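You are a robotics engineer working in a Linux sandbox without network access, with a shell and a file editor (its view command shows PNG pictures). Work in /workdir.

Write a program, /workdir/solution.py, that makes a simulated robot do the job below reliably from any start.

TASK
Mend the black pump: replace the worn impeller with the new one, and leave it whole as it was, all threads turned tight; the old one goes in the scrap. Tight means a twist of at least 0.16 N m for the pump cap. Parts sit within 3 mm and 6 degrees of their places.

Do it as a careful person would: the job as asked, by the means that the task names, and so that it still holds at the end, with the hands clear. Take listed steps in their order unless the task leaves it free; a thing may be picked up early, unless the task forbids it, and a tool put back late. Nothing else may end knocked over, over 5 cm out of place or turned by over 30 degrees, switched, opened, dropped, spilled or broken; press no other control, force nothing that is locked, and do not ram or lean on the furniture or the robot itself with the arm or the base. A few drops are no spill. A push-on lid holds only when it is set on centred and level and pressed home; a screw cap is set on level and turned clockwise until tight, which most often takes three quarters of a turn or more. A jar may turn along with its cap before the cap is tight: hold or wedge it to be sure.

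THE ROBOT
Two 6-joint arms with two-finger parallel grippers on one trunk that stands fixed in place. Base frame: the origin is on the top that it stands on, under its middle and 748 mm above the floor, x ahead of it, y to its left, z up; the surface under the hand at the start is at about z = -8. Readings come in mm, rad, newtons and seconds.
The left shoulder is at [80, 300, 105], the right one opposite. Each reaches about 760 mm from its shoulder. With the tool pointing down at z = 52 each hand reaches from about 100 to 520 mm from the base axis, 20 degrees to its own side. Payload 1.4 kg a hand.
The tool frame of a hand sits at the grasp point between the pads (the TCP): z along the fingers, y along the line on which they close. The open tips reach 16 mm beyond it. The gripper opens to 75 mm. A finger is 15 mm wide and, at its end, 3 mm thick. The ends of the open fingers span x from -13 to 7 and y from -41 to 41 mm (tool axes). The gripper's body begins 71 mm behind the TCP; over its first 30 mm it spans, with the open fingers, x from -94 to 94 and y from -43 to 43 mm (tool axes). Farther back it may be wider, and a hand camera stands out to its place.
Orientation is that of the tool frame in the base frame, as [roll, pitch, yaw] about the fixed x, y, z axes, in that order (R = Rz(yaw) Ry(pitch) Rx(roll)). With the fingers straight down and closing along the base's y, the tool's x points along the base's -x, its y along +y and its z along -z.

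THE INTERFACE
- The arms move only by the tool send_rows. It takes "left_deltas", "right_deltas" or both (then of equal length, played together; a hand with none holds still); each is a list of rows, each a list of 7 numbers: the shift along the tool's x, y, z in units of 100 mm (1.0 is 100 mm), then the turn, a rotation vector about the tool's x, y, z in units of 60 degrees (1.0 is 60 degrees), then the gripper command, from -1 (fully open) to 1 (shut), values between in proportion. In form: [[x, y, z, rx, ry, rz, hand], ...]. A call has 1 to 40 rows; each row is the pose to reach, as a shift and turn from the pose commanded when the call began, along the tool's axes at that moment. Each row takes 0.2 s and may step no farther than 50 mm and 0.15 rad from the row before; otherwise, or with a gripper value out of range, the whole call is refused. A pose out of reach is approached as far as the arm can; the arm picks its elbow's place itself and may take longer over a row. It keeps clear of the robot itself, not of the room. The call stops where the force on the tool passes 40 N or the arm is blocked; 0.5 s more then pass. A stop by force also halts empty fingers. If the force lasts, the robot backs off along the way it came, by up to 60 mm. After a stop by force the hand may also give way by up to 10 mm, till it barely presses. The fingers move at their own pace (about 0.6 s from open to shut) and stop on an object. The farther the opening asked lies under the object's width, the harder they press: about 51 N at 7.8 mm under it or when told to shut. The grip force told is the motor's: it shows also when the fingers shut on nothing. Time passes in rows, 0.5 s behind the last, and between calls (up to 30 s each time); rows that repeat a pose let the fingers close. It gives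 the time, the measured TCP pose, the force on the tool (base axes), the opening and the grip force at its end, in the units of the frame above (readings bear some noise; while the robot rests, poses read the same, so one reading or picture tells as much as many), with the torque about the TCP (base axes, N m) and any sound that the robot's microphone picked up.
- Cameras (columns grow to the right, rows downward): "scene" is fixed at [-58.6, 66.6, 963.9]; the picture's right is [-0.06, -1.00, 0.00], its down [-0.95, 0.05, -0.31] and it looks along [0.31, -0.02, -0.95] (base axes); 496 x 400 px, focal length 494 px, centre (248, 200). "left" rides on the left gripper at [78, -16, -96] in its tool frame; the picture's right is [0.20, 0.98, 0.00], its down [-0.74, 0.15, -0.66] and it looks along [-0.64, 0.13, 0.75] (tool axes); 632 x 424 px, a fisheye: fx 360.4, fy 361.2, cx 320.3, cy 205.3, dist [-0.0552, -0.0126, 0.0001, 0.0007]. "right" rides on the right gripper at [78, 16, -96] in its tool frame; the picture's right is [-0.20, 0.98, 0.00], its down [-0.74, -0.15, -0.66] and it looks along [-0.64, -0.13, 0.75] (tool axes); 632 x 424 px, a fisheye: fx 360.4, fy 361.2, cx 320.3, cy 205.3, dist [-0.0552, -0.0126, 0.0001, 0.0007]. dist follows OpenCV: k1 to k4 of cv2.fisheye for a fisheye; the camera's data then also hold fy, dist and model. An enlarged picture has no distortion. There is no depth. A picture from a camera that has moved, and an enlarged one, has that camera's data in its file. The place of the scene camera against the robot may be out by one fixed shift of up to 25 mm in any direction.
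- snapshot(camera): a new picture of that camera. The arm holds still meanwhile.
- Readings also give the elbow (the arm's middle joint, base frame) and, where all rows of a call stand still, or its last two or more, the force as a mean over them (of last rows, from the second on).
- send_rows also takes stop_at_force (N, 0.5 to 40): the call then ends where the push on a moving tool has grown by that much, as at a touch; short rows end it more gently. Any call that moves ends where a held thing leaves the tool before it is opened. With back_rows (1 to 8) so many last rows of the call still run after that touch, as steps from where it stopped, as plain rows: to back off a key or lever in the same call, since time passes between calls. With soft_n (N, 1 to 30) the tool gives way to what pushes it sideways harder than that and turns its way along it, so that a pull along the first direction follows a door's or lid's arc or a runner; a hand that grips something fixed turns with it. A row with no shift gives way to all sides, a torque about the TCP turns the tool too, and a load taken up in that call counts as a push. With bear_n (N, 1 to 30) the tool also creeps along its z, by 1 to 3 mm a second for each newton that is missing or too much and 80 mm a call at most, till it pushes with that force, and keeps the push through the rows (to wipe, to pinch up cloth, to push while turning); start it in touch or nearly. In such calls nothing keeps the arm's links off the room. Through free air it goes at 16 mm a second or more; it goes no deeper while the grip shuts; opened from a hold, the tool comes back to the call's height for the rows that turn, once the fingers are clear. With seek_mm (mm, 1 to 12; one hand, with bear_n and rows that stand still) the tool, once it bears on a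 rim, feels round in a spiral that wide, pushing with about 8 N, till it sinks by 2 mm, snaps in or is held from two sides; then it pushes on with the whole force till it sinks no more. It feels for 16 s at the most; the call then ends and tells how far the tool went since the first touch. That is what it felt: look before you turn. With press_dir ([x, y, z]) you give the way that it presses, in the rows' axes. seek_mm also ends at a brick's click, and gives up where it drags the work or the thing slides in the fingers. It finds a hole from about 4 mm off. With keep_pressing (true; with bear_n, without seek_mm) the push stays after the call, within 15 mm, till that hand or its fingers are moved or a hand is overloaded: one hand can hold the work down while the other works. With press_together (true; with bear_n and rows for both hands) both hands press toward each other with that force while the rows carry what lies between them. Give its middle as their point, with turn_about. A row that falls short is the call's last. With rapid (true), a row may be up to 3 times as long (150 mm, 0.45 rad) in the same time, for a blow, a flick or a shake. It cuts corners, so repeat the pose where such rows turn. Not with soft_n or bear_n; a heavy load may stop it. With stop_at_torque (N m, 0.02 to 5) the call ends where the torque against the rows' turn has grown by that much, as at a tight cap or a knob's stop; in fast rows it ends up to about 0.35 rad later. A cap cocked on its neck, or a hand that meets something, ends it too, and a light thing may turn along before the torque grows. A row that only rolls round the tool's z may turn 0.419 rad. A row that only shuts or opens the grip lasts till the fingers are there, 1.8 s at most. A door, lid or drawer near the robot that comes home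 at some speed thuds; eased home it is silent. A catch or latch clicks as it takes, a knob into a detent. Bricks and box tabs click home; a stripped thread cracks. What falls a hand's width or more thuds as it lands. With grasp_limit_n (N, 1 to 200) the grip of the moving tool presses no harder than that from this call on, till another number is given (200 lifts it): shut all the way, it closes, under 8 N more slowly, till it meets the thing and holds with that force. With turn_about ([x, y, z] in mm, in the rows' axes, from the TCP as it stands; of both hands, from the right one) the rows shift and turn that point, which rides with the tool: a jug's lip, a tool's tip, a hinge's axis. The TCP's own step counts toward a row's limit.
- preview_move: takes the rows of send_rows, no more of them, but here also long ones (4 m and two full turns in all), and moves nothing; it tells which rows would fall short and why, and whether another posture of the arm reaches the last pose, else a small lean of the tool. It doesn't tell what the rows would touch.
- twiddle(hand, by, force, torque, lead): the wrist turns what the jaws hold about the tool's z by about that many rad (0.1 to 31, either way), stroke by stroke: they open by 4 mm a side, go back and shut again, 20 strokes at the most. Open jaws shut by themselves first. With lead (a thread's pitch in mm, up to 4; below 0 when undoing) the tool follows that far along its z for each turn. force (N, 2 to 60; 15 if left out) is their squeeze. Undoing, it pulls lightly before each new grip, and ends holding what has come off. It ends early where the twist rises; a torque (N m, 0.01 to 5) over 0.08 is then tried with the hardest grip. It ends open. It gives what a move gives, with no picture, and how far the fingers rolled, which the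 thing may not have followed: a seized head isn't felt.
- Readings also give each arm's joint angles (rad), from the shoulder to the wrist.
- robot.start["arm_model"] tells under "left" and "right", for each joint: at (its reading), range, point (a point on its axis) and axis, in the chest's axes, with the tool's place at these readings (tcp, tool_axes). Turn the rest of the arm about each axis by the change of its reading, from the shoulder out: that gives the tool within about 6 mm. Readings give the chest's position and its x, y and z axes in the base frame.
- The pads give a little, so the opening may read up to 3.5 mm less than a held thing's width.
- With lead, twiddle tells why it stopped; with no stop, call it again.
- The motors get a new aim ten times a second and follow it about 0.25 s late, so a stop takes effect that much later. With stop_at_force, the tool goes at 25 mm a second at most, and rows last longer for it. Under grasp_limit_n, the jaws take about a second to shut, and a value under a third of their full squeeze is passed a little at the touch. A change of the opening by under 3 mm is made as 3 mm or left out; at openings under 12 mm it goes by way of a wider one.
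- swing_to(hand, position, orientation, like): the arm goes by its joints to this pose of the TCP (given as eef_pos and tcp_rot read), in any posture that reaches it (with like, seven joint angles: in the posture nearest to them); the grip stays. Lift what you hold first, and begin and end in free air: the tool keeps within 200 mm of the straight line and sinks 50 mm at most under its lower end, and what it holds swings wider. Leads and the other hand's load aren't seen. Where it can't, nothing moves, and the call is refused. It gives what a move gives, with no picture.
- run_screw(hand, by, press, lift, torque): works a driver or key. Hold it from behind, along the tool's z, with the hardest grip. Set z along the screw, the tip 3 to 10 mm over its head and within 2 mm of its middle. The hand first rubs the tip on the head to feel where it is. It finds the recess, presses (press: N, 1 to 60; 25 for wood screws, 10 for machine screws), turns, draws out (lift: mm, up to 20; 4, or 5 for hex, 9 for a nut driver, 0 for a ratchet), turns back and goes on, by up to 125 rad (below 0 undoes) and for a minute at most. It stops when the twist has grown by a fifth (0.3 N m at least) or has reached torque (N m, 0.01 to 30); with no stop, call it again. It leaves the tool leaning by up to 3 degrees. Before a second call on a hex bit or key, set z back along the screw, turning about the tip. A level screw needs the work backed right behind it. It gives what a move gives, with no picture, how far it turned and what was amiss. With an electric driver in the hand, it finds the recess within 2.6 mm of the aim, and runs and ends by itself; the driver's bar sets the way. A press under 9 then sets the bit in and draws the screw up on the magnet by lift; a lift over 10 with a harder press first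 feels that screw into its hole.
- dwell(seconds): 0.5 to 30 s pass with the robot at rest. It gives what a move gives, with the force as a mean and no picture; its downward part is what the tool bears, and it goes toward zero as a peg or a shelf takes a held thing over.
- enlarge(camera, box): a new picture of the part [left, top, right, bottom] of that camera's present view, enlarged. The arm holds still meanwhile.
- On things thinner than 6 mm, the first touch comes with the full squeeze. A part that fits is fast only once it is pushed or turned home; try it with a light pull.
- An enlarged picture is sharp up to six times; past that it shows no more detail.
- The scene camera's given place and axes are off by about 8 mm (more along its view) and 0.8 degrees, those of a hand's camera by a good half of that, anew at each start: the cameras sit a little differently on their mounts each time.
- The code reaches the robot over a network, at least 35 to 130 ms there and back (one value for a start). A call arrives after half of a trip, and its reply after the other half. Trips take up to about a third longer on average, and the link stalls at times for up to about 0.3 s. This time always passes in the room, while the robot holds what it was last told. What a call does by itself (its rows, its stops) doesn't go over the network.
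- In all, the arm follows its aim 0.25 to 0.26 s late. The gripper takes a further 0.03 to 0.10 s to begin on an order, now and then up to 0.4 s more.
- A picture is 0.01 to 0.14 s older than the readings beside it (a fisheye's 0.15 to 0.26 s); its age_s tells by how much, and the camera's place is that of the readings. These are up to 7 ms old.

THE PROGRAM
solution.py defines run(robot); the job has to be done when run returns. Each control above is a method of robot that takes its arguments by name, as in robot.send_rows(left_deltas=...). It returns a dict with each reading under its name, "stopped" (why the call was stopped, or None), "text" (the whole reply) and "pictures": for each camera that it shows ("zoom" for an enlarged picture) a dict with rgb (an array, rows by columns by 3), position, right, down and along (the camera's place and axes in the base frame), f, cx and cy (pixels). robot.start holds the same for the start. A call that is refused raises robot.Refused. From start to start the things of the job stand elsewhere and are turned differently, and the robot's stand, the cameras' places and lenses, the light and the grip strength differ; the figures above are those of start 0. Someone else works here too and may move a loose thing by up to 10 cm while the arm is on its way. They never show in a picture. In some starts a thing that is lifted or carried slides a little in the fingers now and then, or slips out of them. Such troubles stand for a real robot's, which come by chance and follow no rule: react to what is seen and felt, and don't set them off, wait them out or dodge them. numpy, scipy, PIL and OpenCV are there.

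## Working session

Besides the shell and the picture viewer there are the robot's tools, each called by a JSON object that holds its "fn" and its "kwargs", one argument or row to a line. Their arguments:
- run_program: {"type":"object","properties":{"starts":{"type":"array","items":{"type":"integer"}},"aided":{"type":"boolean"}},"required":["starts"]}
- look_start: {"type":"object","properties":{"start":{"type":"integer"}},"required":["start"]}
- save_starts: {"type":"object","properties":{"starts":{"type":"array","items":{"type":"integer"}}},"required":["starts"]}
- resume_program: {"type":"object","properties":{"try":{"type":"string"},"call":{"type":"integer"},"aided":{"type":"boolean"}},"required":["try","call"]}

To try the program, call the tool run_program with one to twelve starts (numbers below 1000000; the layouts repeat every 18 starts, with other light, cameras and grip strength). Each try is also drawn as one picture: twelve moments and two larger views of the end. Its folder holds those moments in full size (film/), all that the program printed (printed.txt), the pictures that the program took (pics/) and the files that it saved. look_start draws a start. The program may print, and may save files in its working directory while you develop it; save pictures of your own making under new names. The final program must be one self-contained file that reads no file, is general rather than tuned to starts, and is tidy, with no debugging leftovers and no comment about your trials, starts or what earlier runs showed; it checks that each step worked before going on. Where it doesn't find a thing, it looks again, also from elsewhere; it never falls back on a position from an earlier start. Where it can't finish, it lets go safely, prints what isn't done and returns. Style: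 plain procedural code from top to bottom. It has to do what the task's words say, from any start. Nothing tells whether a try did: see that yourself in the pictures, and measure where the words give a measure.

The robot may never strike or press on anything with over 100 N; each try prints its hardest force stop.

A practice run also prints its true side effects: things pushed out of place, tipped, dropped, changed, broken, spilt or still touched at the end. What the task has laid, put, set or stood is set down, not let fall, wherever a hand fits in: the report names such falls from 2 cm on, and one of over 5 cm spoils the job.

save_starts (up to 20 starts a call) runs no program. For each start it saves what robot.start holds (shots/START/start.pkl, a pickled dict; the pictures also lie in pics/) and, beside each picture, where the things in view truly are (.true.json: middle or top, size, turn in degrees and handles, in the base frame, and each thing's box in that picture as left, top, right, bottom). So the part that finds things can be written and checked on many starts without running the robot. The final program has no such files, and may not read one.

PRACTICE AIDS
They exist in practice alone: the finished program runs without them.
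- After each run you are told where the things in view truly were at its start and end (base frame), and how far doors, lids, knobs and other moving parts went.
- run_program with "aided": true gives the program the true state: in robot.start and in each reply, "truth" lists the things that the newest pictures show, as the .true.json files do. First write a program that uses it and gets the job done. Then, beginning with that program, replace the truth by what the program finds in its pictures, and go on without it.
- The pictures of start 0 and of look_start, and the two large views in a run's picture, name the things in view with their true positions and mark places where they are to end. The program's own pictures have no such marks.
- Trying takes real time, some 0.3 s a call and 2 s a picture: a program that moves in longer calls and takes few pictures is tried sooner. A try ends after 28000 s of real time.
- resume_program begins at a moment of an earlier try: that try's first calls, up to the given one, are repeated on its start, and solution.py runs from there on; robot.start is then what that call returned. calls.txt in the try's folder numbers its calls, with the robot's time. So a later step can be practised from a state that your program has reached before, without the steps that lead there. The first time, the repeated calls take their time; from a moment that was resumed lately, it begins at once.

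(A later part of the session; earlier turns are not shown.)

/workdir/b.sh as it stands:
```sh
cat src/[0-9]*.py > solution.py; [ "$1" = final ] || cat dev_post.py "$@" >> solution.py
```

```bash
cd /workdir && cat src/65_find.py src/70_skills.py
```

```text
# ---------------------------------------------------------------- searching the table

TILE = 90.0
TUMBLED = (0.7, 1.57, 2.0, 2.42, np.pi)
ROLLS = (-1.4, -0.85, -0.4, 0.0, 0.4, 0.85, 1.4)


def in_the_way(arm):
    return [(arm.held.shape, held_pose(arm))] if arm.held else []


def look_out(cell, arm, box=None):
    """A picture for searching; it notes where it was taken and what may hide things in it."""
    view = look(arm, box)
    view.arm, view.tool = arm, tool_pose(arm)
    view.others = in_the_way(arm) + [(t.shape, t.pose) for t in (cell.stand, cell.pump, cell.leaflet) if not t.lost]
    return view


def blank_known(cell, view):
    """Blanks out the outlines of known things, so that they are not taken for something else."""
    known = [t for t in cell.things if not (t.lost or t.seat or t is view.arm.held)]
    points = np.vstack([seen_edges(view, t.shape, t.pose, view.others)[0] for t in known])
    for point, pixel in zip(points, np.round(project(view, points)).astype(int).tolist()):
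        cv2.circle(view.blocked, pixel, round(2 * pixels_per_mm(view, point)), 255, -1)


def panorama(cell, arm, position):
    """Pictures from a hand that rolls round at one place."""
    views = []
    park(cell, other_arm(cell, arm))
    if not arm.held:
        set_opening(arm, 0)
    for roll in ROLLS:
        q = lean_to_reach(arm, hand_pose(arm, position, roll))
        if q is not None and clearance(cell, arm, [forward(arm, q)[0]]) > 15 and passes_own_body(arm, [q]):
            travel(cell, arm, forward(arm, q)[0])
            views.append(look_out(cell, arm))
            blank_known(cell, views[-1])
    return views


def lookouts(cell, last_place):
    """Arms and places to look from: over where a thing was last, from where the hands park, and from the middle."""
    def short_of(arm, place, back):
        offset = place[:2] - arm.base
        return arm, np.r_[arm.base + unit(offset) * np.clip(np.linalg.norm(offset) - back, 150, 400), cell.table + 160]

    places = [short_of(cell.worker, last_place, back) for back in (0, 170)] if last_place is not None else []
    places += [(arm, parking_place(arm)) for arm in (cell.worker, cell.helper)]
    middle = np.array([250.0, 0, 0]) if cell.pump.lost else cell.pump.pose[0]
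    return places + [short_of(arm, middle, 200 if cell.pump.lost else 30) for arm in (cell.worker, cell.helper)]


def has_tint(thing, tones):
    tint = tones @ [[1, 1], [-1, 0], [0, -1]]
    return np.all((tint > thing.tint[0]) & (tint < thing.tint[1]), axis=-1)


def of_its_colour(view, thing):
    """Marks the pixels at and next to which the picture has a thing's tint."""
    size = view.focal[0] / 120
    mask = has_tint(thing, cv2.GaussianBlur(tone_of(view.rgb), (0, 0), size))
    return cv2.dilate(mask.astype(np.uint8), np.ones((2 * round(size) - 1,) * 2))


def match_scores(view, shape, places, axes, blur):
    """How much of a shape matches at some places. Tipped and seen from afar, it must not pass for any long edge."""
    middle = places.mean(0)
    points, tangents, weights = outline(shape, (view.pose[0] - middle) @ axes)
    stride = np.count_nonzero(weights) // 90 + 1
    pick = np.flatnonzero(weights)[::stride]
    points, tangents, weights = points[pick] @ axes.T, tangents[pick] @ axes.T, weights[pick] * stride
    agreement = edge_agreement(view, points + places[:, None], tangents, blur * pixels_per_mm(view, middle))
    if view.fisheye is None or tilt_of(axes) < 0.1:
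        return agreement @ weights
    directions = (pixels_and_normals(view, points + middle, tangents)[1] @ [1, 1j]) ** 2
    return agreement @ weights - 0.8 * np.abs(np.maximum(agreement, 0) @ (weights * directions))


def scan(view, thing, tiles, rotations, step, reach=TILE / 2):
    """For each tile and rotation, the best (score, pose) of a thing that rests there, among places of its colour."""
    shifts = grid_of(steps(reach, step), steps(reach, step), [0])
    tinted, found = of_its_colour(view, thing), []
    for tile in tiles:
        middles = tile + shifts + thing.shape.edges[:, 2].mean() * UP
        likely = (sample(tinted, project(view, middles)) > 0) & ~behind(view, middles, view.others)
        for axes in rotations if likely.any() else ():
            turned = thing.shape.edges[:, :3] @ axes.T
            places = tile + shifts[likely] - np.r_[turned.mean(0)[:2], turned[:, 2].min(initial=0)]
            scores = match_scores(view, thing.shape, places, axes, 0.6 * step)
            found.append((scores.max(), (places[scores.argmax()], axes)))
    return found


def foremost(found, count, per_place):
    """The best of some (score, pose, ...) entries, with only so many of them at one place."""
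    kept = []
    for entry in sorted(found, key=lambda entry: -entry[0]):
        if len(kept) < count and sum(np.linalg.norm(entry[1][0] - other[1][0]) < 30 for other in kept) < per_place:
            kept.append(entry)
    return kept


def tiles_around(place, reach, height):
    tiles = grid_of(steps(reach, TILE), steps(reach, TILE), [0])
    return np.r_[place[:2], height] + tiles[np.linalg.norm(tiles, axis=1) <= reach]


def attitudes(thing, tilts, step=0.37):
    """Rotations of a thing that is tipped by each of some angles, toward all sides."""
    spins = np.arange(0, max(thing.period, 0.1) - 0.01, 0.2 if thing.radius > 50 else 0.35)
    return [about_z(side) @ turn([tilt, 0, 0]) @ about_z(spin) for tilt in tilts for spin in spins
            for side in np.linspace(0, 2 * np.pi, 1 + int(2 * np.pi / step * np.sin(tilt)), endpoint=False)]


def pump_candidates(cell, view, tiles):
    """The pump is sought by its cap."""
    tiles = np.vstack([tiles + (CAP_SEAT + lift) * UP for lift in (-12, 12)])
    caps = scan(view, cell.cap, tiles, [about_z(k * np.pi / 4) for k in range(4)], 6.5)
    for _, (position, _) in foremost(caps, 5, 1):
        ray = position + 20 * UP - view.pose[0]
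        shifts = np.array([ray * k + (x, y, 0) for k, x, y in grid_of(steps(0.12, 0.04), (-4, 4), (-4, 4))])
        foot = upright(*(position - CAP_SEAT * UP))
        for pose in best_places(view, cell.pump.shape, foot, shifts, steps(np.pi, 0.12), blur=4, count=2, apart=12):
            pose, share = fit([(view, cell.pump.shape)], pose, 9, slack=(30, 30, 20, 0.06, 0.06, 0.2))
            yield share * np.mean(in_sight(view, project(view, points_of(cell.pump.shape, pose)))) ** 0.5, pose


def candidates(cell, view, thing, tiles, tilts):
    if thing is cell.pump:
        return pump_candidates(cell, view, tiles)
    return foremost(scan(view, thing, tiles, attitudes(thing, tilts), 1.6 + 0.1 * thing.radius), 5, 1)


def whereabouts(cell, thing, lookout):
    """Tiles and tilts to search, the likeliest first. A part that was lost may lie on the pump or have tumbled."""
    searches = [(tiles_around(lookout, 600, cell.table), [0])]
    if thing.grip and thing.pose:
        searches.append((tiles_around(thing.left_at, 330, cell.table), TUMBLED))
        on_pump = cell.pump.pose[0] + np.outer([IMPELLER_SEAT, SHAFT_TOP, STRAINER_SEAT, RIM], UP)
        over_pump = np.linalg.norm((thing.left_at - cell.pump.pose[0])[:2]) < 60
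        searches.insert(0 if over_pump else 2, (on_pump, [0, 0.3, 0.6]))
        searches.append((np.vstack([on_pump, tiles_around(on_pump[0], TILE, cell.table + 37)]), [0, *TUMBLED]))
    return searches


def evidence(view, thing, pose):
    """Refines a pose; gives it with the number of edges confirmed beyond those that chance would give."""
    pose, share = fit([(view, thing.shape)], pose, 1.7 * thing.grain, (8, 8, 5, 0.2, 0.2, 0.3), view.others)
    return (share - 0.35) * seen_edges(view, thing.shape, pose, view.others)[2].sum(), pose


def ways_to_lie(cell, view, thing, pose):
    """The best matches, for every tilt, of a part at about the same place in the picture."""
    points, poses, step = points_of(thing.shape, pose), [], 2.6 * thing.grain / thing.radius
    tiles, ray = [np.r_[points.mean(0)[:2], points[:, 2].min()]], points.mean(0) - view.pose[0]
    if tiles[0][2] > cell.table + 20:
        tiles = tiles[0] + np.outer(cell.table + np.linspace(37, RIM, 7) - tiles[0][2], ray / ray[2])
    for tilt in np.linspace(0, np.pi, round(np.pi / step)):
        matches = scan(view, thing, tiles, attitudes(thing, [tilt], step), thing.grain, 12 + 3 * thing.grain)
        poses += [match[1] for match in foremost(matches, 8, 8)]
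    return poses


def credible(cell, view, thing, pose):
    """Whether a match has the thing's colour, rests on something and lies where no other part is known to be."""
    points = points_of(thing.shape, pose)
    pixels = project(view, points.mean(0) + np.vstack([part * (points - points.mean(0)) for part in (0.4, 0.8)]))
    seen = in_sight(view, pixels)
    if thing.tint and has_tint(thing, tone_of(sample(view.rgb, pixels)))[seen].sum() <= 0.4 * seen.sum():
        return False
    aloft = thing.grip and points[:, 2].min() > cell.table + 25
    if aloft and distance_to(cell.pump.shape.solids, cell.pump.pose, points).min() > 8:
        return False
    return not any(np.linalg.norm(t.pose[0] - pose[0]) < 30 for t in cell.things if t.grip and not (t.lost or t.seat))


def confirm(cell, view, thing, pose):
    """Enlarges a candidate; gives its pose and its share, marked down if it is hidden or edge-on."""
    travel(cell, view.arm, view.tool)
    pixels = project(view, points_of(thing.shape, pose))
    middle, half = (pixels.max(0) + pixels.min(0)) / 2, max(45, 0.8 * np.ptp(pixels, axis=0).max())
    box = np.clip([middle - half, middle + half], 0, view.size).astype(int).ravel().tolist()
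    close = suited_to(thing, look_out(cell, view.arm, box))
    rivals = ways_to_lie(cell, close, thing, pose) if thing.grip and thing.pose else []
    blank_known(cell, close)
    if rivals:
        pose = max((evidence(close, thing, start) for start in (pose, *rivals)), key=lambda found: found[0])[1]
    lean = 0.05 if tilt_of(pose[1]) < 0.2 else 0.3
    pose, share = locate(close, thing.shape, pose, (10, 8), steps(min(0.24, thing.period), 0.08), lean, close.others)
    eye = (close.pose[0] - pose[0]) @ pose[1]
    shown = seen_edges(close, thing.shape, pose, close.others)[2].sum() / outline(thing.shape, eye)[2].sum()
    return pose, share * min(1, 2 * shown, 0.75 + abs(unit(eye)[2])) * credible(cell, close, thing, pose)


def spot_thing(cell, views, thing):
    """The pose of a thing that shows in one of the views, else None."""
    best, best_share, views = None, 0.46, [suited_to(thing, view) for view in views]
    for tiles, tilts in whereabouts(cell, thing, views[0].tool[0]):
        found = [(*match, view) for view in views for match in candidates(cell, view, thing, tiles, tilts)]
        for _, pose, view in foremost(found, 7 if tilts is TUMBLED else 4, 2):
            pose, share = confirm(cell, view, thing, pose)
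            if share > best_share:
                best, best_share = pose, share
            if best_share > 0.55:
                return best
    return best


def spot_leaflet(cell, views):
    """The leaflet is too large for one view; it stands about square to the pump."""
    shape, (origin, axes) = cell.leaflet.shape, cell.pump.pose
    places = origin + grid_of(steps(420, 12), np.arange(100, 450, 12), [0]) @ axes.T
    found = []
    for angle in steps(0.36, 0.06):
        rotation = axes @ about_z(angle)
        points, tangents = shape.edges[::5, :3] @ rotation.T + places[:, None], shape.edges[::5, 3:6] @ rotation.T
        scores = sum(edge_agreement(view, points, tangents, 6).sum(1) for view in views)
        found += [(scores[k], (places[k], rotation)) for k in np.argsort(-scores)[:3]]
    fits = []
    for _, pose in sorted(found, key=lambda entry: -entry[0])[:10]:
        sights = [(view, shape) for view in views if len(seen_edges(view, shape, pose)[0]) > 70]
        fits += [fit(sights, pose, 12, slack=(20, 20, 2, 0.01, 0.01, 0.1))] if sights else []
    pose, share = max(fits, key=lambda result: result[1], default=(None, 0))
    return pose if share > 0.35 else None


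def find(cell, *things):
    """Looks for those of the things that are lost, from one place after another."""
    lost = [thing for thing in things if thing.lost]
    for thing in lost:
        set_seat(cell, thing, None)
    for arm, position in lookouts(cell, lost[0].left_at) if lost else ():
        views = panorama(cell, arm, position)
        for thing in lost if views else ():
            pose = spot_leaflet(cell, views) if thing is cell.leaflet else spot_thing(cell, views, thing)
            if pose:
                note_place(cell, thing, pose)
        park(cell, cell.helper)
        lost = [thing for thing in lost if thing.lost]
        if not lost:
            return
    if lost:
        raise NotFound(f"the {lost[0].name} is nowhere to be seen")


def set_seat(cell, thing, seat):
    """Notes where in the pump a thing sits; None if it has come out."""
    thing.seat = seat
    if seat:
        thing.pose, thing.lost = compose(cell.pump.pose, seat), False
        thing.left_at = thing.pose[0]
    if thing is cell.cap:
        cell.pump.shape = pump_shape(seat[0][2] if on_thread(thing) else None)


def on_thread(cap):
    return bool(cap.seat) and np.linalg.norm(cap.seat[0][:2]) < 4 and cap.seat[0][2] < THREAD_START + 2


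def note_place(cell, thing, pose):
    """Heights seen from afar are rough, so what lies apart from the pump is taken to rest on the table."""
    if thing.grip or thing is cell.tray:
        sunk = cell.table - points_of(thing.shape, pose)[:, 2].min()
        if sunk > 0 or np.linalg.norm((pose[0] - cell.pump.pose[0])[:2]) > 120:
            pose = pose[0] + sunk * UP, pose[1]
    thing.pose, thing.lost = pose, False
    if thing.left_at is None and thing is not cell.pump:
        thing.left_at = pose[0]
    if thing.grip:
        seat = compose(inverse(cell.pump.pose), pose)
        set_seat(cell, thing, seat if np.linalg.norm(seat[0][:2]) < 40 else None)


# ---------------------------------------------------------------- measuring from close by

def sight_pump(cell, arm, spread=(6, 4)):
    """Measures the pump, and with it all that is seated in it; after a weak match it is sought afresh."""
    view, pump, others = look(arm, PUMP_BOX), cell.pump, in_the_way(arm)
    matches = [locate(view, pump.shape, pump.pose, spread, steps(0.005 * spread[0], 0.05), 0.03, others)]
    if matches[0][1] < 0.55:
        matches.append(locate(view, pump.shape, cell.surveyed, (14, 8), steps(0.1, 0.05), 0.03, others))
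    pose, share = max(matches, key=lambda found: found[1])
    if share < 0.35:
        raise Setback("the pump does not show")
    pump.pose = pose
    for thing in cell.things:
        if thing.seat:
            thing.pose = compose(pose, thing.seat)
    return view


def sight(cell, arm, thing, spread):
    """Measures a thing under the hand; what sits on the pump's axis is measured by the pump."""
    if thing.seat and not thing.seat[0][:2].any():
        sight_pump(cell, arm, (min(spread[0], 10), 5))
        return
    box, least_share = (PUMP_BOX, 0.52) if thing is cell.tray else (PART_BOX, 0.4)
    view, rough = suited_to(thing, look(arm, box)), spread[0] > 6
    turns = steps(thing.period / 2 if rough else min(0.08, thing.period), 0.08)
    others = [(cell.pump.shape, cell.pump.pose)] + in_the_way(arm)
    pose, share = locate(view, thing.shape, thing.pose, spread, turns, 0.12 if rough and thing.grip else 0.04, others)
    if share < least_share:
        thing.lost = True
        raise Setback(f"the {thing.name} is not where it was")
    thing.pose = pose


def check_hold(arm):
    """Measures how the held thing sits between the fingers."""
    view, thing = look(arm, PART_BOX), arm.held
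    pose, share = locate(view, thing.shape, held_pose(arm), (5, 5), steps(min(0.15, thing.period), 0.075), 0.15)
    if share > 0.4:
        arm.hold = compose(inverse(tool_pose(arm)), pose)


# ---------------------------------------------------------------- taking and setting down

PAD = np.array([-1.5, 0.0, 10.0])
LEANS = sorted(steps(1.5, 0.11), key=abs)


def grip_pose(thing, yaw, lean=0.0, short=0.0):
    """The tool pose that holds a thing where it is, or stands some way short of that."""
    grip, axis = thing.grip, thing.pose[1][:, 2]
    axes = turn_between(UP, grip.facing * axis) @ about_z(yaw) @ turn([0, -lean, 0]) @ POINTING_DOWN
    level = grip.level + 3 * abs(lean) * (grip is thing.top)
    return thing.pose[0] + level * axis - axes @ (PAD + [0, grip.side, short]), axes


def easiest(cell, arm, options, floor, ignore=()):
    """Of (cost, tool pose, ...) options, the cheapest that the arm reaches with room around it; else None."""
    ranked = []
    for cost, pose, *rest in options:
        heights = hand_points(arm, [pose])[:, 2] - floor
        q = posture_for(arm, pose) if heights[:len(HAND_BODY)].min() > 14 and (arm.held or heights.min() > 2) else None
        if q is None or np.any(q != keep_within_limits(arm, q, 0.1)):
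            continue
        beyond = pose[0] + about_z(bearing(arm, pose[0])) @ [12, 0, 15]
        gap = clearance(cell, arm, [pose], ignore)
        if gap > 2 and solve_joints(arm, (beyond, pose[1]), q) is not None:
            ranked.append((cost + 0.3 * abs(q[5]) + 0.1 * max(0, SAFE_GAP - gap), q, (pose, *rest)))
    ranked.sort(key=lambda entry: entry[0])
    return next((option for _, q, option in ranked[:25] if passes_own_body(arm, [q])), None)


def choose_grip(cell, arm, thing, most_lean=1.6):
    """The yaw and the least lean of the hand with which to take a thing; None if this arm cannot."""
    direction, floor = bearing(arm, thing.pose[0]), points_of(thing.shape, thing.pose)[:, 2].min()
    if thing.grip is cell.cap.top:
        yaws = heading(thing.pose[1]) + np.array([0, np.pi])
    else:
        yaws = direction + steps(3.0, 0.25)
    for lean in [lean for lean in LEANS if abs(lean) <= most_lean]:
        options = [(0, grip_pose(thing, yaw, lean), yaw, lean) for yaw in yaws]
        choice = easiest(cell, arm, options, min(floor, cell.table + 20), [thing, cell.pump] if thing.seat else [thing])
        if choice:
            return choice[1:]
    return None


def close_on(arm, thing):
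    """Shuts the fingers, which centres the thing between them."""
    relax(arm)
    position, axes = compose(inverse(tool_pose(arm)), thing.pose)
    grip, gap = thing.grip, set_opening(arm, 0)
    if not max(1.0, grip.width - 6) < gap < grip.width + 6:
        thing.lost = True
        set_opening(arm, grip.opening)
        raise Setback(f"the fingers have missed the {thing.name}")
    position[1] = grip.side - grip.level * axes[1, 2]
    arm.held, arm.hold = thing, (position, axes)


def lift_clear(cell, arm):
    thing = arm.held
    height = RIM + 20 - points_of(thing.shape, thing.seat)[:, 2].min() if thing.seat else 30
    set_seat(cell, thing, None)
    rise(arm, height, 4)
    check_hold(arm)


def grasp(cell, arm, thing):
    """Closes in on a thing by sight and grips it."""
    set_opening(arm, thing.grip.opening)
    for short, spread in ((55, (36, 12)), (30, None)):
        stance = choose_grip(cell, arm, thing)
        if stance is None:
            raise Setback(f"the {arm.side} hand cannot get at the {thing.name}")
        travel(cell, arm, grip_pose(thing, *stance, short))
        if spread:
            sight(cell, arm, thing, spread)
    settle(arm, grip_pose(thing, *stance, 18), 1.5)
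    sight(cell, arm, thing, (5, 4))
    settle(arm, grip_pose(thing, *stance, 12), 1.2)
    move_straight(arm, grip_pose(thing, *stance), 2.0)
    settle(arm, grip_pose(thing, *stance), 1.5, 4)
    close_on(arm, thing)


def let_go(arm, distance):
    relax(arm)
    thing = arm.held
    thing.pose, thing.lost = held_pose(arm), False
    thing.left_at = thing.pose[0]
    set_opening(arm, thing.grip.opening)
    rise(arm, distance, 5, way=-tool_pose(arm)[1][:, 2])


def choose_landing(cell, arm, spots, ignore=()):
    """The tool pose that stands the held thing on one of some spots, tilted no more than need be."""
    for tilt in np.arange(0, 0.7, 0.11):
        options = []
        for rank, spot in enumerate(spots):
            lean = turn(about_z(bearing(arm, spot)) @ [0, -tilt, 0])
            poses = [(spot + UP * arm.held.radius * np.sin(tilt), lean @ about_z(yaw)) for yaw in steps(np.pi, 0.25)]
            options += [(0.5 * rank, compose(pose, inverse(arm.hold))) for pose in poses]
        choice = easiest(cell, arm, options, cell.table, ignore)
        if choice:
            return choice[0]
    raise Setback(f"the {arm.side} hand finds nowhere to set the {arm.held.name} down")


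def set_down(cell, arm, pose):
    """Lowers the held thing until the tool lags behind its aim, which tells that it stands, and lets go."""
    travel(cell, arm, (pose[0] + 40 * UP, pose[1]))
    settle(arm, (pose[0] + 12 * UP, pose[1]), 3, 2)
    for depth in range(-4, 36, 5):
        move_straight(arm, (pose[0] - depth * UP, pose[1]), 2.5, free=False)
        if depth > 0 and tool_pose(arm)[0][2] - pose[0][2] + depth > 5:
            let_go(arm, 40)
            return
    raise Setback(f"nothing bears the {arm.held.name} where it was to stand")


def on_table(cell, points):
    """Whether points lie within what stands on the table, seen along the table's sides."""
    leaflet = cell.leaflet.pose
    known = [np.r_[arm.base, 0] for arm in cell.arms] + cell.landmarks
    known += [leaflet[0] + leaflet[1] @ (x, -96, 0) for x in (-210, 210)]
    sides = heading(leaflet[1]) + grid_of(np.arange(4) * np.pi / 2, (-0.25, 0, 0.25)).sum(1)
    outward = np.array([np.cos(sides), np.sin(sides), 0 * sides])
    return np.all(points @ outward < np.max(np.array(known) @ outward, axis=0) - 30, axis=1)


def free_spots(cell, arms, thing):
    """Bare places on the table that all the given arms reach with ease, the best first."""
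    spots = grid_of(np.arange(160.0, 480, 15), np.arange(-650.0, 650, 15), [cell.table])
    gap = np.min([distance_to(*obstacle, spots + lift * UP) - 0.5 * lift
                  for obstacle in obstacles(cell, arms[0]) for lift in (0, 100, 200)], axis=0)
    radii = np.array([np.linalg.norm(spots[:, :2] - arm.base, axis=1) for arm in arms])
    cost = (5 * np.maximum(0, 105 - gap) + 3 * np.maximum(0, np.abs(radii - 290) - 60).sum(0)
            + 3 * np.maximum(0, 200 - spots[:, 0]) + 0.5 * np.linalg.norm(spots - cell.pump.pose[0], axis=1))
    chosen = []
    for k in np.argsort(cost):
        if len(chosen) < 4 and gap[k] > thing.radius + 15 and all(np.linalg.norm(spots[k] - s) > 40 for s in chosen):
            chosen += [spots[k]] if on_table(cell, spots[k:k + 1])[0] else []
    return chosen


def put_aside(cell, arm):
    arms = [arm] if arm is cell.worker else [arm, cell.worker]
    set_down(cell, arm, choose_landing(cell, arm, free_spots(cell, arms, arm.held)))


def held_squarely(arm):
    position, axes = inverse(arm.hold)
    pad = position + axes @ PAD
    return axes[2, 2] < -np.cos(0.14) and np.linalg.norm(pad[:2]) < 5 and pad[2] < arm.held.top.level + 4.5


def turn_over(cell, giver):
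    """Holds out a thing that was taken from its underside, and has the other hand take it by its top."""
    thing, taker = giver.held, other_arm(cell, giver)
    toward = turn_between(UP, unit(np.r_[taker.base - giver.base, 0]))
    meeting = np.r_[(giver.base + taker.base) / 2 + (190, 0), cell.table + 280]
    options = [(0, compose((meeting, toward @ about_z(spin)), inverse(giver.hold))) for spin in steps(3.0, 0.25)]
    choice = easiest(cell, giver, options, cell.table)
    if choice is None:
        raise Setback(f"the {giver.side} hand cannot hold out the {thing.name}")
    park(cell, taker)
    travel(cell, giver, choice[0])
    try:
        thing.pose, thing.grip, giver.held = held_pose(giver), thing.top, None
        grasp(cell, taker, thing)
    finally:
        thing.grip, giver.held = thing.under, thing
    let_go(giver, 50)
    thing.grip = thing.top
    park(cell, giver)
    check_hold(taker)


def pick_up(cell, thing):
    """Lifts a thing with the working hand if that can take it about straight, else with the hand that can."""
    worker, helper = cell.worker, cell.helper
    if thing.lost:
        find(cell, thing)
    thing.grip = thing.top if tilt_of(thing.pose[1]) < 1.1 else thing.under
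    ways = [(worker, 0.25), (helper, 0.0), (worker, 0.7), (helper, 0.7), (worker, 1.6), (helper, 1.6)]
    arm = next((arm for arm, most_lean in ways if choose_grip(cell, arm, thing, most_lean)), None)
    if arm is None:
        thing.lost = True
        raise Setback(f"neither hand can get at the {thing.name}")
    park(cell, other_arm(cell, arm))
    grasp(cell, arm, thing)
    lift_clear(cell, arm)


def fetch(cell, thing, squarely):
    """Gets a thing into the working hand, top up; to sit squarely there it may have to be set down and taken again."""
    for _ in range(8):
        arm = next((arm for arm in cell.arms if arm.held), None)
        if arm is None:
            pick_up(cell, thing)
        elif thing.grip is thing.under:
            turn_over(cell, arm)
        elif arm is cell.worker and (held_squarely(arm) or not squarely):
            return
        else:
            put_aside(cell, arm)
            park(cell, cell.helper)
    raise Setback(f"the {thing.name} will not sit well in the fingers")
```

```bash
cd /workdir && cat src/80_job.py
```

```text
# ---------------------------------------------------------------- work at the pump

# How far the wrist rolls to either side.
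STROKE_END = 1.6
# The reading (N m) of a tight cap: the 0.16 asked for, plus what the joints' friction may add.
TIGHT = 0.7
# Where to aim (x, y, yaw) at each try to bring a part into its seat.
AIMS = [(0, 0, 0), (0, 0, 0), (0.8, 0, 0.03), (-0.4, 0.7, -0.03), (-0.4, -0.7, 0), (0, 0, 0),
        (-1.3, 0, 0.05), (0.7, -1.1, -0.05), (0.7, 1.1, 0), (0, 0, 0)]


def in_pump(cell, arm):
    """Pose of the held thing in the pump's frame."""
    return compose(inverse(cell.pump.pose), held_pose(arm))


def height_in_pump(cell, arm):
    return in_pump(cell, arm)[0][2]


def tool_for(cell, arm, x, y, height, yaw):
    """The tool pose that puts the held thing there in the pump's frame."""
    return compose(compose(cell.pump.pose, upright(x, y, height, yaw)), inverse(arm.hold))


def survey_pump(cell, arm):
    """Looks at the pump from three sides, which also shows by how much the arm's joints read wrong."""
    pump, sightings = cell.pump, []
    for roll in (0, 1.2, -1.2):
        travel(cell, arm, hand_pose(arm, pump.pose[0] + (150 if sightings else 160) * UP, roll))
        view = look(arm, PUMP_BOX)
        spread, turns = ((12, 6), steps(0.08, 0.08)) if sightings else ((45, 16), steps(0.24, 0.08))
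        pose, share = locate(view, pump.shape, pump.pose, spread, turns)
        pose, share = locate(view, pump.shape, pose, (5, 5))
        if share < 0.48:
            pump.lost = True
            raise Setback("the pump is not where it seemed to be")
        sightings.append((joints_of(arm) - arm.offsets, compose(inverse(tool_pose(arm)), pose)))
        pump.pose = calibrate_joints(arm, sightings)
    cell.surveyed, cell.table = pump.pose, pump.pose[0][2]
    seated = compose(pose, upright(0, 0, CAP_SEAT))
    cap, _ = locate(view, cell.cap.shape, seated, (1, 1), np.arange(0, np.pi, 0.06), 0.005)
    set_seat(cell, cell.cap, upright(0, 0, CAP_SEAT, heading(pose[1].T @ cap[1])))
    set_seat(cell, cell.strainer, upright(0, 0, STRAINER_SEAT))
    set_seat(cell, cell.worn, upright(0, 0, IMPELLER_SEAT))


def sight_cap(cell, arm):
    """Measures how high and how turned the cap sits on the pump."""
    cap, view = cell.cap, sight_pump(cell, arm)
    pose, share = locate(view, cap.shape, cap.pose, (1, 4), steps(0.36, 0.06), 0.005)
    if share < 0.45:
        cap.lost = True
        raise Setback("the cap is not on the pump as it was")
    position, axes = compose(inverse(cell.pump.pose), pose)
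    set_seat(cell, cap, upright(0, 0, position[2], heading(axes)))


def grip_cap(cell, arm, way):
    """Grips the cap on the pump so that the wrist has room to turn it that way (1 undoes, -1 tightens)."""
    cap, direction = cell.cap, bearing(arm, cell.pump.pose[0])
    yaw = direction - 0.25 * way + wrap(heading(cap.pose[1]) - direction + 0.25 * way, np.pi)
    set_opening(arm, cap.top.opening)
    travel(cell, arm, grip_pose(cap, yaw, short=24))
    settle(arm, grip_pose(cap, yaw, short=24), 2, 3)
    sight_cap(cell, arm)
    yaw += wrap(heading(cap.pose[1]) - yaw, np.pi)
    settle(arm, grip_pose(cap, yaw), 1.5, 3)
    close_on(arm, cap)


def stroke(cell, arm, way, push):
    """Tool poses that turn the held cap along its thread as far as the wrist goes."""
    position, axes = in_pump(cell, arm)
    roll = wrap(heading(tool_pose(arm)[1] @ POINTING_DOWN) - bearing(arm, cell.pump.pose[0]))
    angles = way * np.arange(0.1, STROKE_END - way * roll + 0.1, 0.1)
    height, yaw = position[2] - push, heading(axes)
    return [tool_for(cell, arm, 0, 0, height + angle * THREAD_LEAD, yaw + angle) for angle in angles]


def release_cap(cell, arm):
    position, axes = in_pump(cell, arm)
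    let_go(arm, 25)
    set_seat(cell, cell.cap, upright(0, 0, position[2], heading(axes)))


def comes_off(arm):
    before = tool_pose(arm)[0][2]
    rise(arm, 12, 4, free=False)
    return tool_pose(arm)[0][2] - before > 4.5


def unscrew_cap(cell, arm):
    for _ in range(12):
        grip_cap(cell, arm, 1)
        follow_poses(arm, stroke(cell, arm, 1, 0), free=False)
        if comes_off(arm):
            lift_clear(cell, arm)
            return
        release_cap(cell, arm)
    raise Setback("the cap does not come off")


def turn_tight(cell, arm):
    """One clockwise stroke in small steps; tells whether the twist rose to that of a tight cap."""
    for pose in stroke(cell, arm, -1, 4):
        follow_poses(arm, [pose], free=False)
        if reading(arm, "wrist_torque")[2] > TIGHT:
            return True
    return False


def tighten_cap(cell, arm):
    cap = cell.cap
    for _ in range(10):
        if arm.held is not cap:
            grip_cap(cell, arm, -1)
        tight = turn_tight(cell, arm)
        release_cap(cell, arm)
        if tight:
            sight_cap(cell, arm)
            if cap.seat[0][2] < CAP_SEAT + 2:
                return
            break
    unscrew_cap(cell, arm)
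    raise Setback("the cap has not run down its thread")


def line_up(cell, arm, height, aim=(0, 0, 0), within=0.8):
    """Brings the held thing over the pump's axis by sight and turns it to fit."""
    yaw = heading(in_pump(cell, arm)[1])
    if arm.held.period:
        yaw += aim[2] - wrap(yaw, arm.held.period)
    for _ in range(3):
        sight_pump(cell, arm)
        pose = tool_for(cell, arm, aim[0], aim[1], height, yaw)
        if np.linalg.norm(pose_error(arm, pose)) < 1.3 * within:
            break
        settle(arm, pose, within)


def hover_over_pump(cell, arm):
    """Brings the held thing over the pump, turned as it belongs there."""
    thing = arm.held
    yaws = np.arange(0, 6, thing.period or np.pi / 2)
    options = [(0.5 * bool(yaw), tool_for(cell, arm, 0, 0, RIM + 6, yaw)) for yaw in yaws]
    choice = easiest(cell, arm, options, cell.table, [t for t in cell.things if t.seat or t is cell.pump])
    if choice is None:
        raise Setback(f"the hand cannot bring the {thing.name} to the pump")
    travel(cell, arm, (choice[0][0] + 12 * UP, choice[0][1]))
    check_hold(arm)
    if not held_squarely(arm):
        raise Setback(f"the {thing.name} has slid in the fingers")
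    line_up(cell, arm, RIM + 8, within=1.5)


def wiggle(cell, arm, height, radius):
    """Circles and twists the held thing under a light push."""
    yaw = heading(in_pump(cell, arm)[1])
    yaw -= wrap(yaw, cell.new.period)
    angles = np.arange(1, 17) * np.pi / 4
    sways = radius * np.c_[np.cos(angles), np.sin(angles), 0.04 * np.sin(1.5 * angles)]
    follow_poses(arm, [tool_for(cell, arm, x, y, height, yaw + twist) for x, y, twist in sways], free=False)


def lower_into_pump(cell, arm, edge):
    """Lowers the held thing until it has sunk past the edge, at that height, on which it may catch."""
    hover_over_pump(cell, arm)
    for height in np.arange(RIM - 6, edge + 6, -10):
        rise(arm, height - height_in_pump(cell, arm), 1.5)
        line_up(cell, arm, height, within=1.3)
    rise(arm, edge + 3.5 - height_in_pump(cell, arm), 1.5)
    for count, aim in enumerate(AIMS):
        line_up(cell, arm, edge + 3.5, aim)
        rise(arm, edge - 5 - height_in_pump(cell, arm), 1.5, free=False)
        press(arm, 9)
        if height_in_pump(cell, arm) > edge - 2 and arm.held is cell.new and count:
            wiggle(cell, arm, edge - 4.5, 1.2 + 0.15 * count)
            press(arm, 9)
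        if height_in_pump(cell, arm) < edge - 2:
            return
        relax(arm)
        rise(arm, 4, 2)
    raise Setback(f"the {arm.held.name} does not go into its seat")


def check_seated(cell, arm, thing, seat):
    """Looks whether a part that was let go in the pump lies level at the height of its seat."""
    set_seat(cell, thing, upright(0, 0, seat, heading(cell.pump.pose[1].T @ thing.pose[1])))
    view = sight_pump(cell, arm)
    others = [(cell.pump.shape, cell.pump.pose)]
    pose, share = locate(view, thing.shape, thing.pose, (1, 8), steps(min(0.08, thing.period), 0.08), 0.03, others)
    found = compose(inverse(cell.pump.pose), pose)
    if share < 0.3 or abs(found[0][2] - seat) > 2.5 or found[1][2, 2] < np.cos(0.09):
        set_seat(cell, thing, found)
        thing.lost = share < 0.3
        raise Setback(f"the {thing.name} does not lie in its seat")


# ---------------------------------------------------------------- the job

def look_around(cell):
    for arm in cell.arms:
        if arm.mount is None:
            calibrate_camera(cell, arm)
    if cell.pump.lost or not cell.cap.seat:
        cell.pump.pose, cell.pump.lost = None, True
        find(cell, cell.pump)
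        cell.worker, cell.helper = sorted(cell.arms, key=lambda arm: np.linalg.norm(cell.pump.pose[0][:2] - arm.base))
        park(cell, cell.helper)
        survey_pump(cell, cell.worker)
    find(cell, cell.leaflet, cell.tray, cell.new)
    cell.landmarks = [thing.pose[0] for thing in (cell.pump, cell.tray, cell.new)]


def take_off(cell, thing):
    """Takes a part out of the pump and stands it on the table."""
    find(cell, thing)
    if thing is cell.cap and on_thread(thing):
        unscrew_cap(cell, cell.worker)
    fetch(cell, thing, squarely=False)
    put_aside(cell, cell.worker)


def in_tray(cell):
    points = points_of(cell.worn.shape, compose(inverse(cell.tray.pose), cell.worn.pose))
    return np.all(np.abs(points[:, :2]) < (64, 49)) and points[:, 2].min() < 20


def scrap_worn_impeller(cell):
    arm, tray = cell.worker, cell.tray
    find(cell, tray, cell.worn)
    if not arm.held and in_tray(cell):
        return
    fetch(cell, cell.worn, squarely=False)
    travel(cell, arm, hand_pose(arm, tray.pose[0] + 110 * UP))
    sight(cell, arm, tray, (30, 6))
    places = sorted(grid_of((0, -18, 18), (0, -7, 7), [4.0]), key=np.linalg.norm)
    spots = [tray.pose[0] + tray.pose[1] @ place for place in places]
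    set_down(cell, arm, choose_landing(cell, arm, spots, ignore=[tray]))
    sight(cell, arm, cell.worn, (10, 8))
    sight(cell, arm, tray, (6, 4))
    if not in_tray(cell):
        raise Setback("the worn impeller does not lie in the tray")


def fit_new_impeller(cell):
    arm = cell.worker
    fetch(cell, cell.new, squarely=True)
    lower_into_pump(cell, arm, SHAFT_TOP)
    press(arm, 22)
    if height_in_pump(cell, arm) > IMPELLER_SEAT + 0.5:
        press(arm, 31)
    let_go(arm, 45)
    check_seated(cell, arm, cell.new, IMPELLER_SEAT)


def fit_strainer(cell):
    arm = cell.worker
    fetch(cell, cell.strainer, squarely=True)
    lower_into_pump(cell, arm, RIM - 0.5)
    press(arm, 12)
    let_go(arm, 30)
    check_seated(cell, arm, cell.strainer, STRAINER_SEAT)


def fit_cap(cell):
    arm, cap = cell.worker, cell.cap
    find(cell, cap)
    if not on_thread(cap):
        fetch(cell, cap, squarely=True)
        lower_into_pump(cell, arm, RIM + 0.7)
        relax(arm)
        set_seat(cell, cap, in_pump(cell, arm))
    tighten_cap(cell, arm)


def withdraw(cell):
    for arm in cell.arms:
        park(cell, arm)


def back_off(cell):
    """After a setback, frees each hand from what it touches."""
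    for arm in cell.arms:
        relax(arm)
        if arm.held and arm.held.seat:
            release_cap(cell, arm)
        top = RIM + 20 + (arm.held.top.level + 10 if arm.held else 50)
        if tool_pose(arm)[0][2] < cell.table + top - 10:
            rise(arm, min(60, cell.table + top - tool_pose(arm)[0][2]), 4)


def persist(cell, step, *things):
    """Does a step, trying again after setbacks; tells whether it got done."""
    setbacks = 0
    while setbacks < 10:
        try:
            if setbacks:
                back_off(cell)
            step(cell, *things)
            return True
        except (Setback, cell.robot.Refused) as setback:
            print("Setback:", setback)
            setbacks += 5 if isinstance(setback, NotFound) else 1
    return False


def give_up(cell):
    back_off(cell)
    for arm in cell.arms:
        if arm.held:
            put_aside(cell, arm)
    withdraw(cell)


def run(robot):
    cell = make_cell(robot)
    plan = [("find the pump and its parts", look_around),
            ("take the cap off", take_off, cell.cap),
            ("take the strainer out", take_off, cell.strainer),
            ("put the worn impeller in the scrap", scrap_worn_impeller),
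            ("fit the new impeller", fit_new_impeller),
            ("put the strainer back", fit_strainer),
            ("screw the cap on tight", fit_cap),
            ("draw the hands clear", withdraw)]
    for number, (_, *step) in enumerate(plan):
        if not persist(cell, *step):
            persist(cell, give_up)
            print("Not done:", "; ".join(words for words, *_ in plan[number:]))
            return
    print("The pump is mended.")
```

```bash
cd /workdir && sh b.sh final && python3 lint.py; wc -l solution.py; grep -n "truth\|open(\|pickle\|import " solution.py; cp solution.py bak/final_074.py
```

```text
unused attr None
1891 lines
1890 solution.py
8:from types import SimpleNamespace
10:import cv2
11:import numpy as np
12:from scipy.optimize import least_squares
13:from scipy.spatial.transform import Rotation
```

{"fn": "run_program", "kwargs": {
  "starts": [136,137,138,139,140,141,142,143,144,145,146,147]
}}

```text
start 136: the program ran to its end; ended at 738 s after 632 calls; force stops 0; side effects: none; picture: runs/074_start136/film.png
truly, at the start (base frame, mm): new impeller middle [226.0, -76.0, 11.0], turned 131.0 degrees; pump cap middle [282.0, 118.0, 93.0], turned 8.0 degrees; scrap tray top [439.0, 244.0, 3.0], turned -161.0 degrees; scrap middle [439.0, 244.0, 11.0], turned -161.0 degrees; leaflet middle [513.0, -60.0, 131.0], turned -148.0 degrees
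truly, at the end (base frame, mm): pump cap middle [282.0, 118.0, 92.0], turned -137.0 degrees; worn impeller middle [438.0, 245.0, 15.0], turned -100.0 degrees; scrap tray top [439.0, 244.0, 3.0], turned -161.0 degrees; scrap middle [439.0, 244.0, 11.0], turned -161.0 degrees; leaflet middle [513.0, -60.0, 131.0], turned -148.0 degrees
The pump is mended.

start 137: the program ran to its end; ended at 874 s after 764 calls; force stops 0; side effects: none; picture: runs/074_start137/film.png
truly, at the start (base frame, mm): new impeller middle [340.0, -76.0, 4.0], turned 152.0 degrees; pump cap middle [313.0, 73.0, 87.0], turned 123.0 degrees; scrap tray top [205.0, 211.0, -4.0], turned -101.0 degrees; scrap middle [205.0, 211.0, 5.0], turned -101.0 degrees; leaflet middle [590.0, -62.0, 125.0], turned -114.0 degrees
truly, at the end (base frame, mm): new impeller middle [313.0, 73.0, 49.0], turned 143.0 degrees; coin strainer middle [312.0, 73.0, 73.0], turned -97.0 degrees; pump cap middle [313.0, 73.0, 86.0], turned -138.0 degrees; worn impeller middle [205.0, 213.0, 8.0], turned -86.0 degrees; scrap tray top [205.0, 211.0, -4.0], turned -101.0 degrees; scrap middle [205.0, 211.0, 5.0], turned -101.0 degrees; leaflet middle [590.0, -62.0, 125.0], turned -114.0 degrees
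Setback: the new impeller is not where it was
The pump is mended.

start 138: the program ran to its end; ended at 862 s after 723 calls; force stops 0; side effects: none; picture: runs/074_start138/film.png
truly, at the start (base frame, mm): new impeller middle [593.0, -420.0, 10.0], turned 141.0 degrees; pump cap middle [374.0, -180.0, 92.0], turned 52.0 degrees; scrap tray top [108.0, -85.0, 2.0], turned -50.0 degrees; leaflet middle [579.0, -33.0, 130.0], turned -32.0 degrees; scrap middle [108.0, -85.0, 10.0], turned -50.0 degrees
truly, at the end (base frame, mm): pump cap middle [374.0, -180.0, 91.0], turned -49.0 degrees; worn impeller middle [107.0, -85.0, 14.0], turned 1.0 degrees; scrap tray top [108.0, -85.0, 2.0], turned -50.0 degrees; scrap middle [108.0, -85.0, 10.0], turned -50.0 degrees; leaflet middle [579.0, -33.0, 130.0], turned -32.0 degrees
The pump is mended.

start 139: the program ran to its end; ended at 622 s after 941 calls; force stops 0; side effects: pump impeller is still touched; picture: runs/074_start139/film.png
truly, at the start (base frame, mm): new impeller middle [225.0, -121.0, 3.0], turned 110.0 degrees; pump cap middle [298.0, 73.0, 86.0], turned 128.0 degrees; scrap tray top [263.0, 357.0, -5.0], turned -77.0 degrees; leaflet middle [516.0, 184.0, 124.0], turned -105.0 degrees; scrap middle [263.0, 357.0, 4.0], turned -77.0 degrees
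truly, at the end (base frame, mm): new impeller middle [307.0, -324.0, 10.0], turned 112.0 degrees; coin strainer middle [185.0, -23.0, 1.0], turned -114.0 degrees; pump cap middle [350.0, 233.0, 13.0], turned -8.0 degrees; worn impeller middle [262.0, 357.0, 7.0], turned -29.0 degrees; scrap tray top [263.0, 357.0, -5.0], turned -77.0 degrees
Setback: no clear way for the left arm
Setback: no clear way for the left arm
Setback: no clear way for the left arm
Setback: no clear way for the left arm
Setback: no clear way for the left arm
Setback: no clear way for the left arm
Setback: no clear way for the left arm
Setback: no clear way for the left arm
Setback: no clear way for the left arm
Setback: no clear way for the left arm
Setback: no clear way for the left arm
Setback: no clear way for the left arm
Setback: no clear way for the left arm
Setback: the left hand finds nowhere to set the new impeller down
Setback: no clear way for the left arm
Setback: no clear way for the left arm
Setback: no clear way for the left arm
Setback: no clear way for the left arm
Setback: no clear way for the left arm
Setback: no clear way for the left arm
Not done: fit the new impeller; put the strainer back; screw the cap on tight; draw the hands clear

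start 140: the program ran to its end; ended at 811 s after 715 calls; force stops 0; side effects: none; picture: runs/074_start140/film.png
truly, at the start (base frame, mm): new impeller middle [388.0, -382.0, 4.0], turned 137.0 degrees; pump cap middle [292.0, -264.0, 86.0], turned -51.0 degrees; scrap tray top [154.0, -161.0, -4.0], turned -49.0 degrees; leaflet middle [488.0, -126.0, 125.0], turned -64.0 degrees; scrap middle [154.0, -161.0, 5.0], turned -49.0 degrees
truly, at the end (base frame, mm): pump cap middle [292.0, -264.0, 86.0], turned -52.0 degrees; worn impeller middle [155.0, -161.0, 8.0], turned 2.0 degrees; scrap tray top [154.0, -161.0, -4.0], turned -49.0 degrees; scrap middle [154.0, -161.0, 5.0], turned -49.0 degrees; leaflet middle [488.0, -126.0, 125.0], turned -64.0 degrees
The pump is mended.

start 141: the program ran to its end; ended at 805 s after 668 calls; force stops 0; side effects: none; picture: runs/074_start141/film.png
truly, at the start (base frame, mm): new impeller middle [508.0, -269.0, 3.0], turned 7.0 degrees; pump cap middle [381.0, -206.0, 85.0], turned 96.0 degrees; scrap tray top [106.0, -101.0, -5.0], turned -72.0 degrees; leaflet middle [619.0, -28.0, 123.0], turned -52.0 degrees; scrap middle [106.0, -101.0, 3.0], turned -72.0 degrees
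truly, at the end (base frame, mm): pump cap middle [381.0, -206.0, 84.0], turned -43.0 degrees; worn impeller middle [105.0, -102.0, 7.0], turned 15.0 degrees; scrap tray top [106.0, -101.0, -5.0], turned -72.0 degrees; scrap middle [106.0, -101.0, 3.0], turned -72.0 degrees
The pump is mended.

start 142: the program ran to its end; ended at 929 s after 756 calls; force stops 0; side effects: none; picture: runs/074_start142/film.png
truly, at the start (base frame, mm): new impeller middle [417.0, -55.0, 11.0], turned -175.0 degrees; pump cap middle [318.0, -154.0, 93.0], turned -83.0 degrees; scrap tray top [369.0, 121.0, 3.0], turned -95.0 degrees; scrap middle [369.0, 121.0, 12.0], turned -95.0 degrees; leaflet middle [601.0, -63.0, 132.0], turned -82.0 degrees
truly, at the end (base frame, mm): pump cap middle [318.0, -154.0, 93.0], turned 96.0 degrees; worn impeller middle [371.0, 116.0, 15.0], turned 43.0 degrees; scrap tray top [369.0, 121.0, 3.0], turned -95.0 degrees; scrap middle [369.0, 121.0, 12.0], turned -95.0 degrees
The pump is mended.

start 143: the program ran to its end; ended at 795 s after 670 calls; force stops 0; side effects: none; picture: runs/074_start143/film.png
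truly, at the start (base frame, mm): new impeller middle [405.0, -123.0, 2.0], turned -130.0 degrees; pump cap middle [353.0, -236.0, 85.0], turned 93.0 degrees; scrap tray top [147.0, -111.0, -6.0], turned -21.0 degrees; leaflet middle [559.0, -36.0, 123.0], turned -39.0 degrees; scrap middle [147.0, -111.0, 3.0], turned -21.0 degrees
truly, at the end (base frame, mm): pump cap middle [353.0, -236.0, 84.0], turned -45.0 degrees; worn impeller middle [148.0, -110.0, 6.0], turned 16.0 degrees; scrap tray top [147.0, -111.0, -6.0], turned -21.0 degrees; scrap middle [147.0, -111.0, 3.0], turned -21.0 degrees; leaflet middle [559.0, -36.0, 123.0], turned -39.0 degrees
The pump is mended.

start 144: the program ran to its end; ended at 804 s after 691 calls; force stops 0; side effects: none; picture: runs/074_start144/film.png
truly, at the start (base frame, mm): new impeller middle [253.0, -163.0, 4.0], turned 133.0 degrees; pump cap middle [287.0, 86.0, 86.0], turned -56.0 degrees; scrap tray top [191.0, 251.0, -4.0], turned -117.0 degrees; scrap middle [191.0, 251.0, 5.0], turned -117.0 degrees; leaflet middle [571.0, 74.0, 125.0], turned -102.0 degrees
truly, at the end (base frame, mm): pump cap middle [287.0, 86.0, 86.0], turned -96.0 degrees; worn impeller middle [194.0, 251.0, 8.0], turned -57.0 degrees; scrap tray top [191.0, 251.0, -4.0], turned -117.0 degrees; scrap middle [191.0, 251.0, 5.0], turned -117.0 degrees; leaflet middle [571.0, 74.0, 125.0], turned -102.0 degrees
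The pump is mended.

start 145: the program ran to its end; ended at 807 s after 729 calls; force stops 0; side effects: none; picture: runs/074_start145/film.png
truly, at the start (base frame, mm): new impeller middle [366.0, -184.0, 11.0], turned -179.0 degrees; pump cap middle [285.0, 82.0, 94.0], turned 67.0 degrees; scrap tray top [316.0, 327.0, 3.0], turned -80.0 degrees; scrap middle [316.0, 327.0, 12.0], turned -80.0 degrees; leaflet middle [543.0, 134.0, 132.0], turned -88.0 degrees
truly, at the end (base frame, mm): pump cap middle [285.0, 82.0, 93.0], turned -97.0 degrees; worn impeller middle [318.0, 327.0, 15.0], turned -45.0 degrees; scrap tray top [316.0, 327.0, 3.0], turned -80.0 degrees; scrap middle [316.0, 327.0, 12.0], turned -80.0 degrees; leaflet middle [543.0, 134.0, 132.0], turned -88.0 degrees
The pump is mended.

start 146: the program ran to its end; ended at 746 s after 655 calls; force stops 0; side effects: none; picture: runs/074_start146/film.png
truly, at the start (base frame, mm): new impeller middle [234.0, -67.0, 12.0], turned 45.0 degrees; pump cap middle [298.0, -185.0, 95.0], turned 134.0 degrees; scrap tray top [112.0, -120.0, 4.0], turned -26.0 degrees; leaflet middle [583.0, -73.0, 133.0], turned -52.0 degrees; scrap middle [112.0, -120.0, 12.0], turned -26.0 degrees
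truly, at the end (base frame, mm): pump cap middle [298.0, -185.0, 93.0], turned 135.0 degrees; worn impeller middle [111.0, -120.0, 16.0], turned 2.0 degrees; scrap tray top [112.0, -120.0, 4.0], turned -26.0 degrees; scrap middle [112.0, -120.0, 12.0], turned -26.0 degrees; leaflet middle [583.0, -73.0, 133.0], turned -52.0 degrees
The pump is mended.

start 147: the program ran to its end; ended at 897 s after 764 calls; force stops 0; side effects: none; picture: runs/074_start147/film.png
truly, at the start (base frame, mm): new impeller middle [511.0, -306.0, 3.0], turned 14.0 degrees; pump cap middle [402.0, -195.0, 84.0], turned -40.0 degrees; scrap tray top [232.0, -121.0, -5.0], turned -22.0 degrees; scrap middle [232.0, -121.0, 3.0], turned -22.0 degrees; leaflet middle [476.0, -28.0, 124.0], turned -44.0 degrees
truly, at the end (base frame, mm): pump cap middle [402.0, -195.0, 84.0], turned -41.0 degrees; worn impeller middle [233.0, -120.0, 7.0], turned -15.0 degrees; scrap tray top [232.0, -121.0, -5.0], turned -22.0 degrees; scrap middle [232.0, -121.0, 3.0], turned -22.0 degrees; leaflet middle [476.0, -28.0, 124.0], turned -44.0 degrees
Setback: the cap has left the fingers
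The pump is mended.
```

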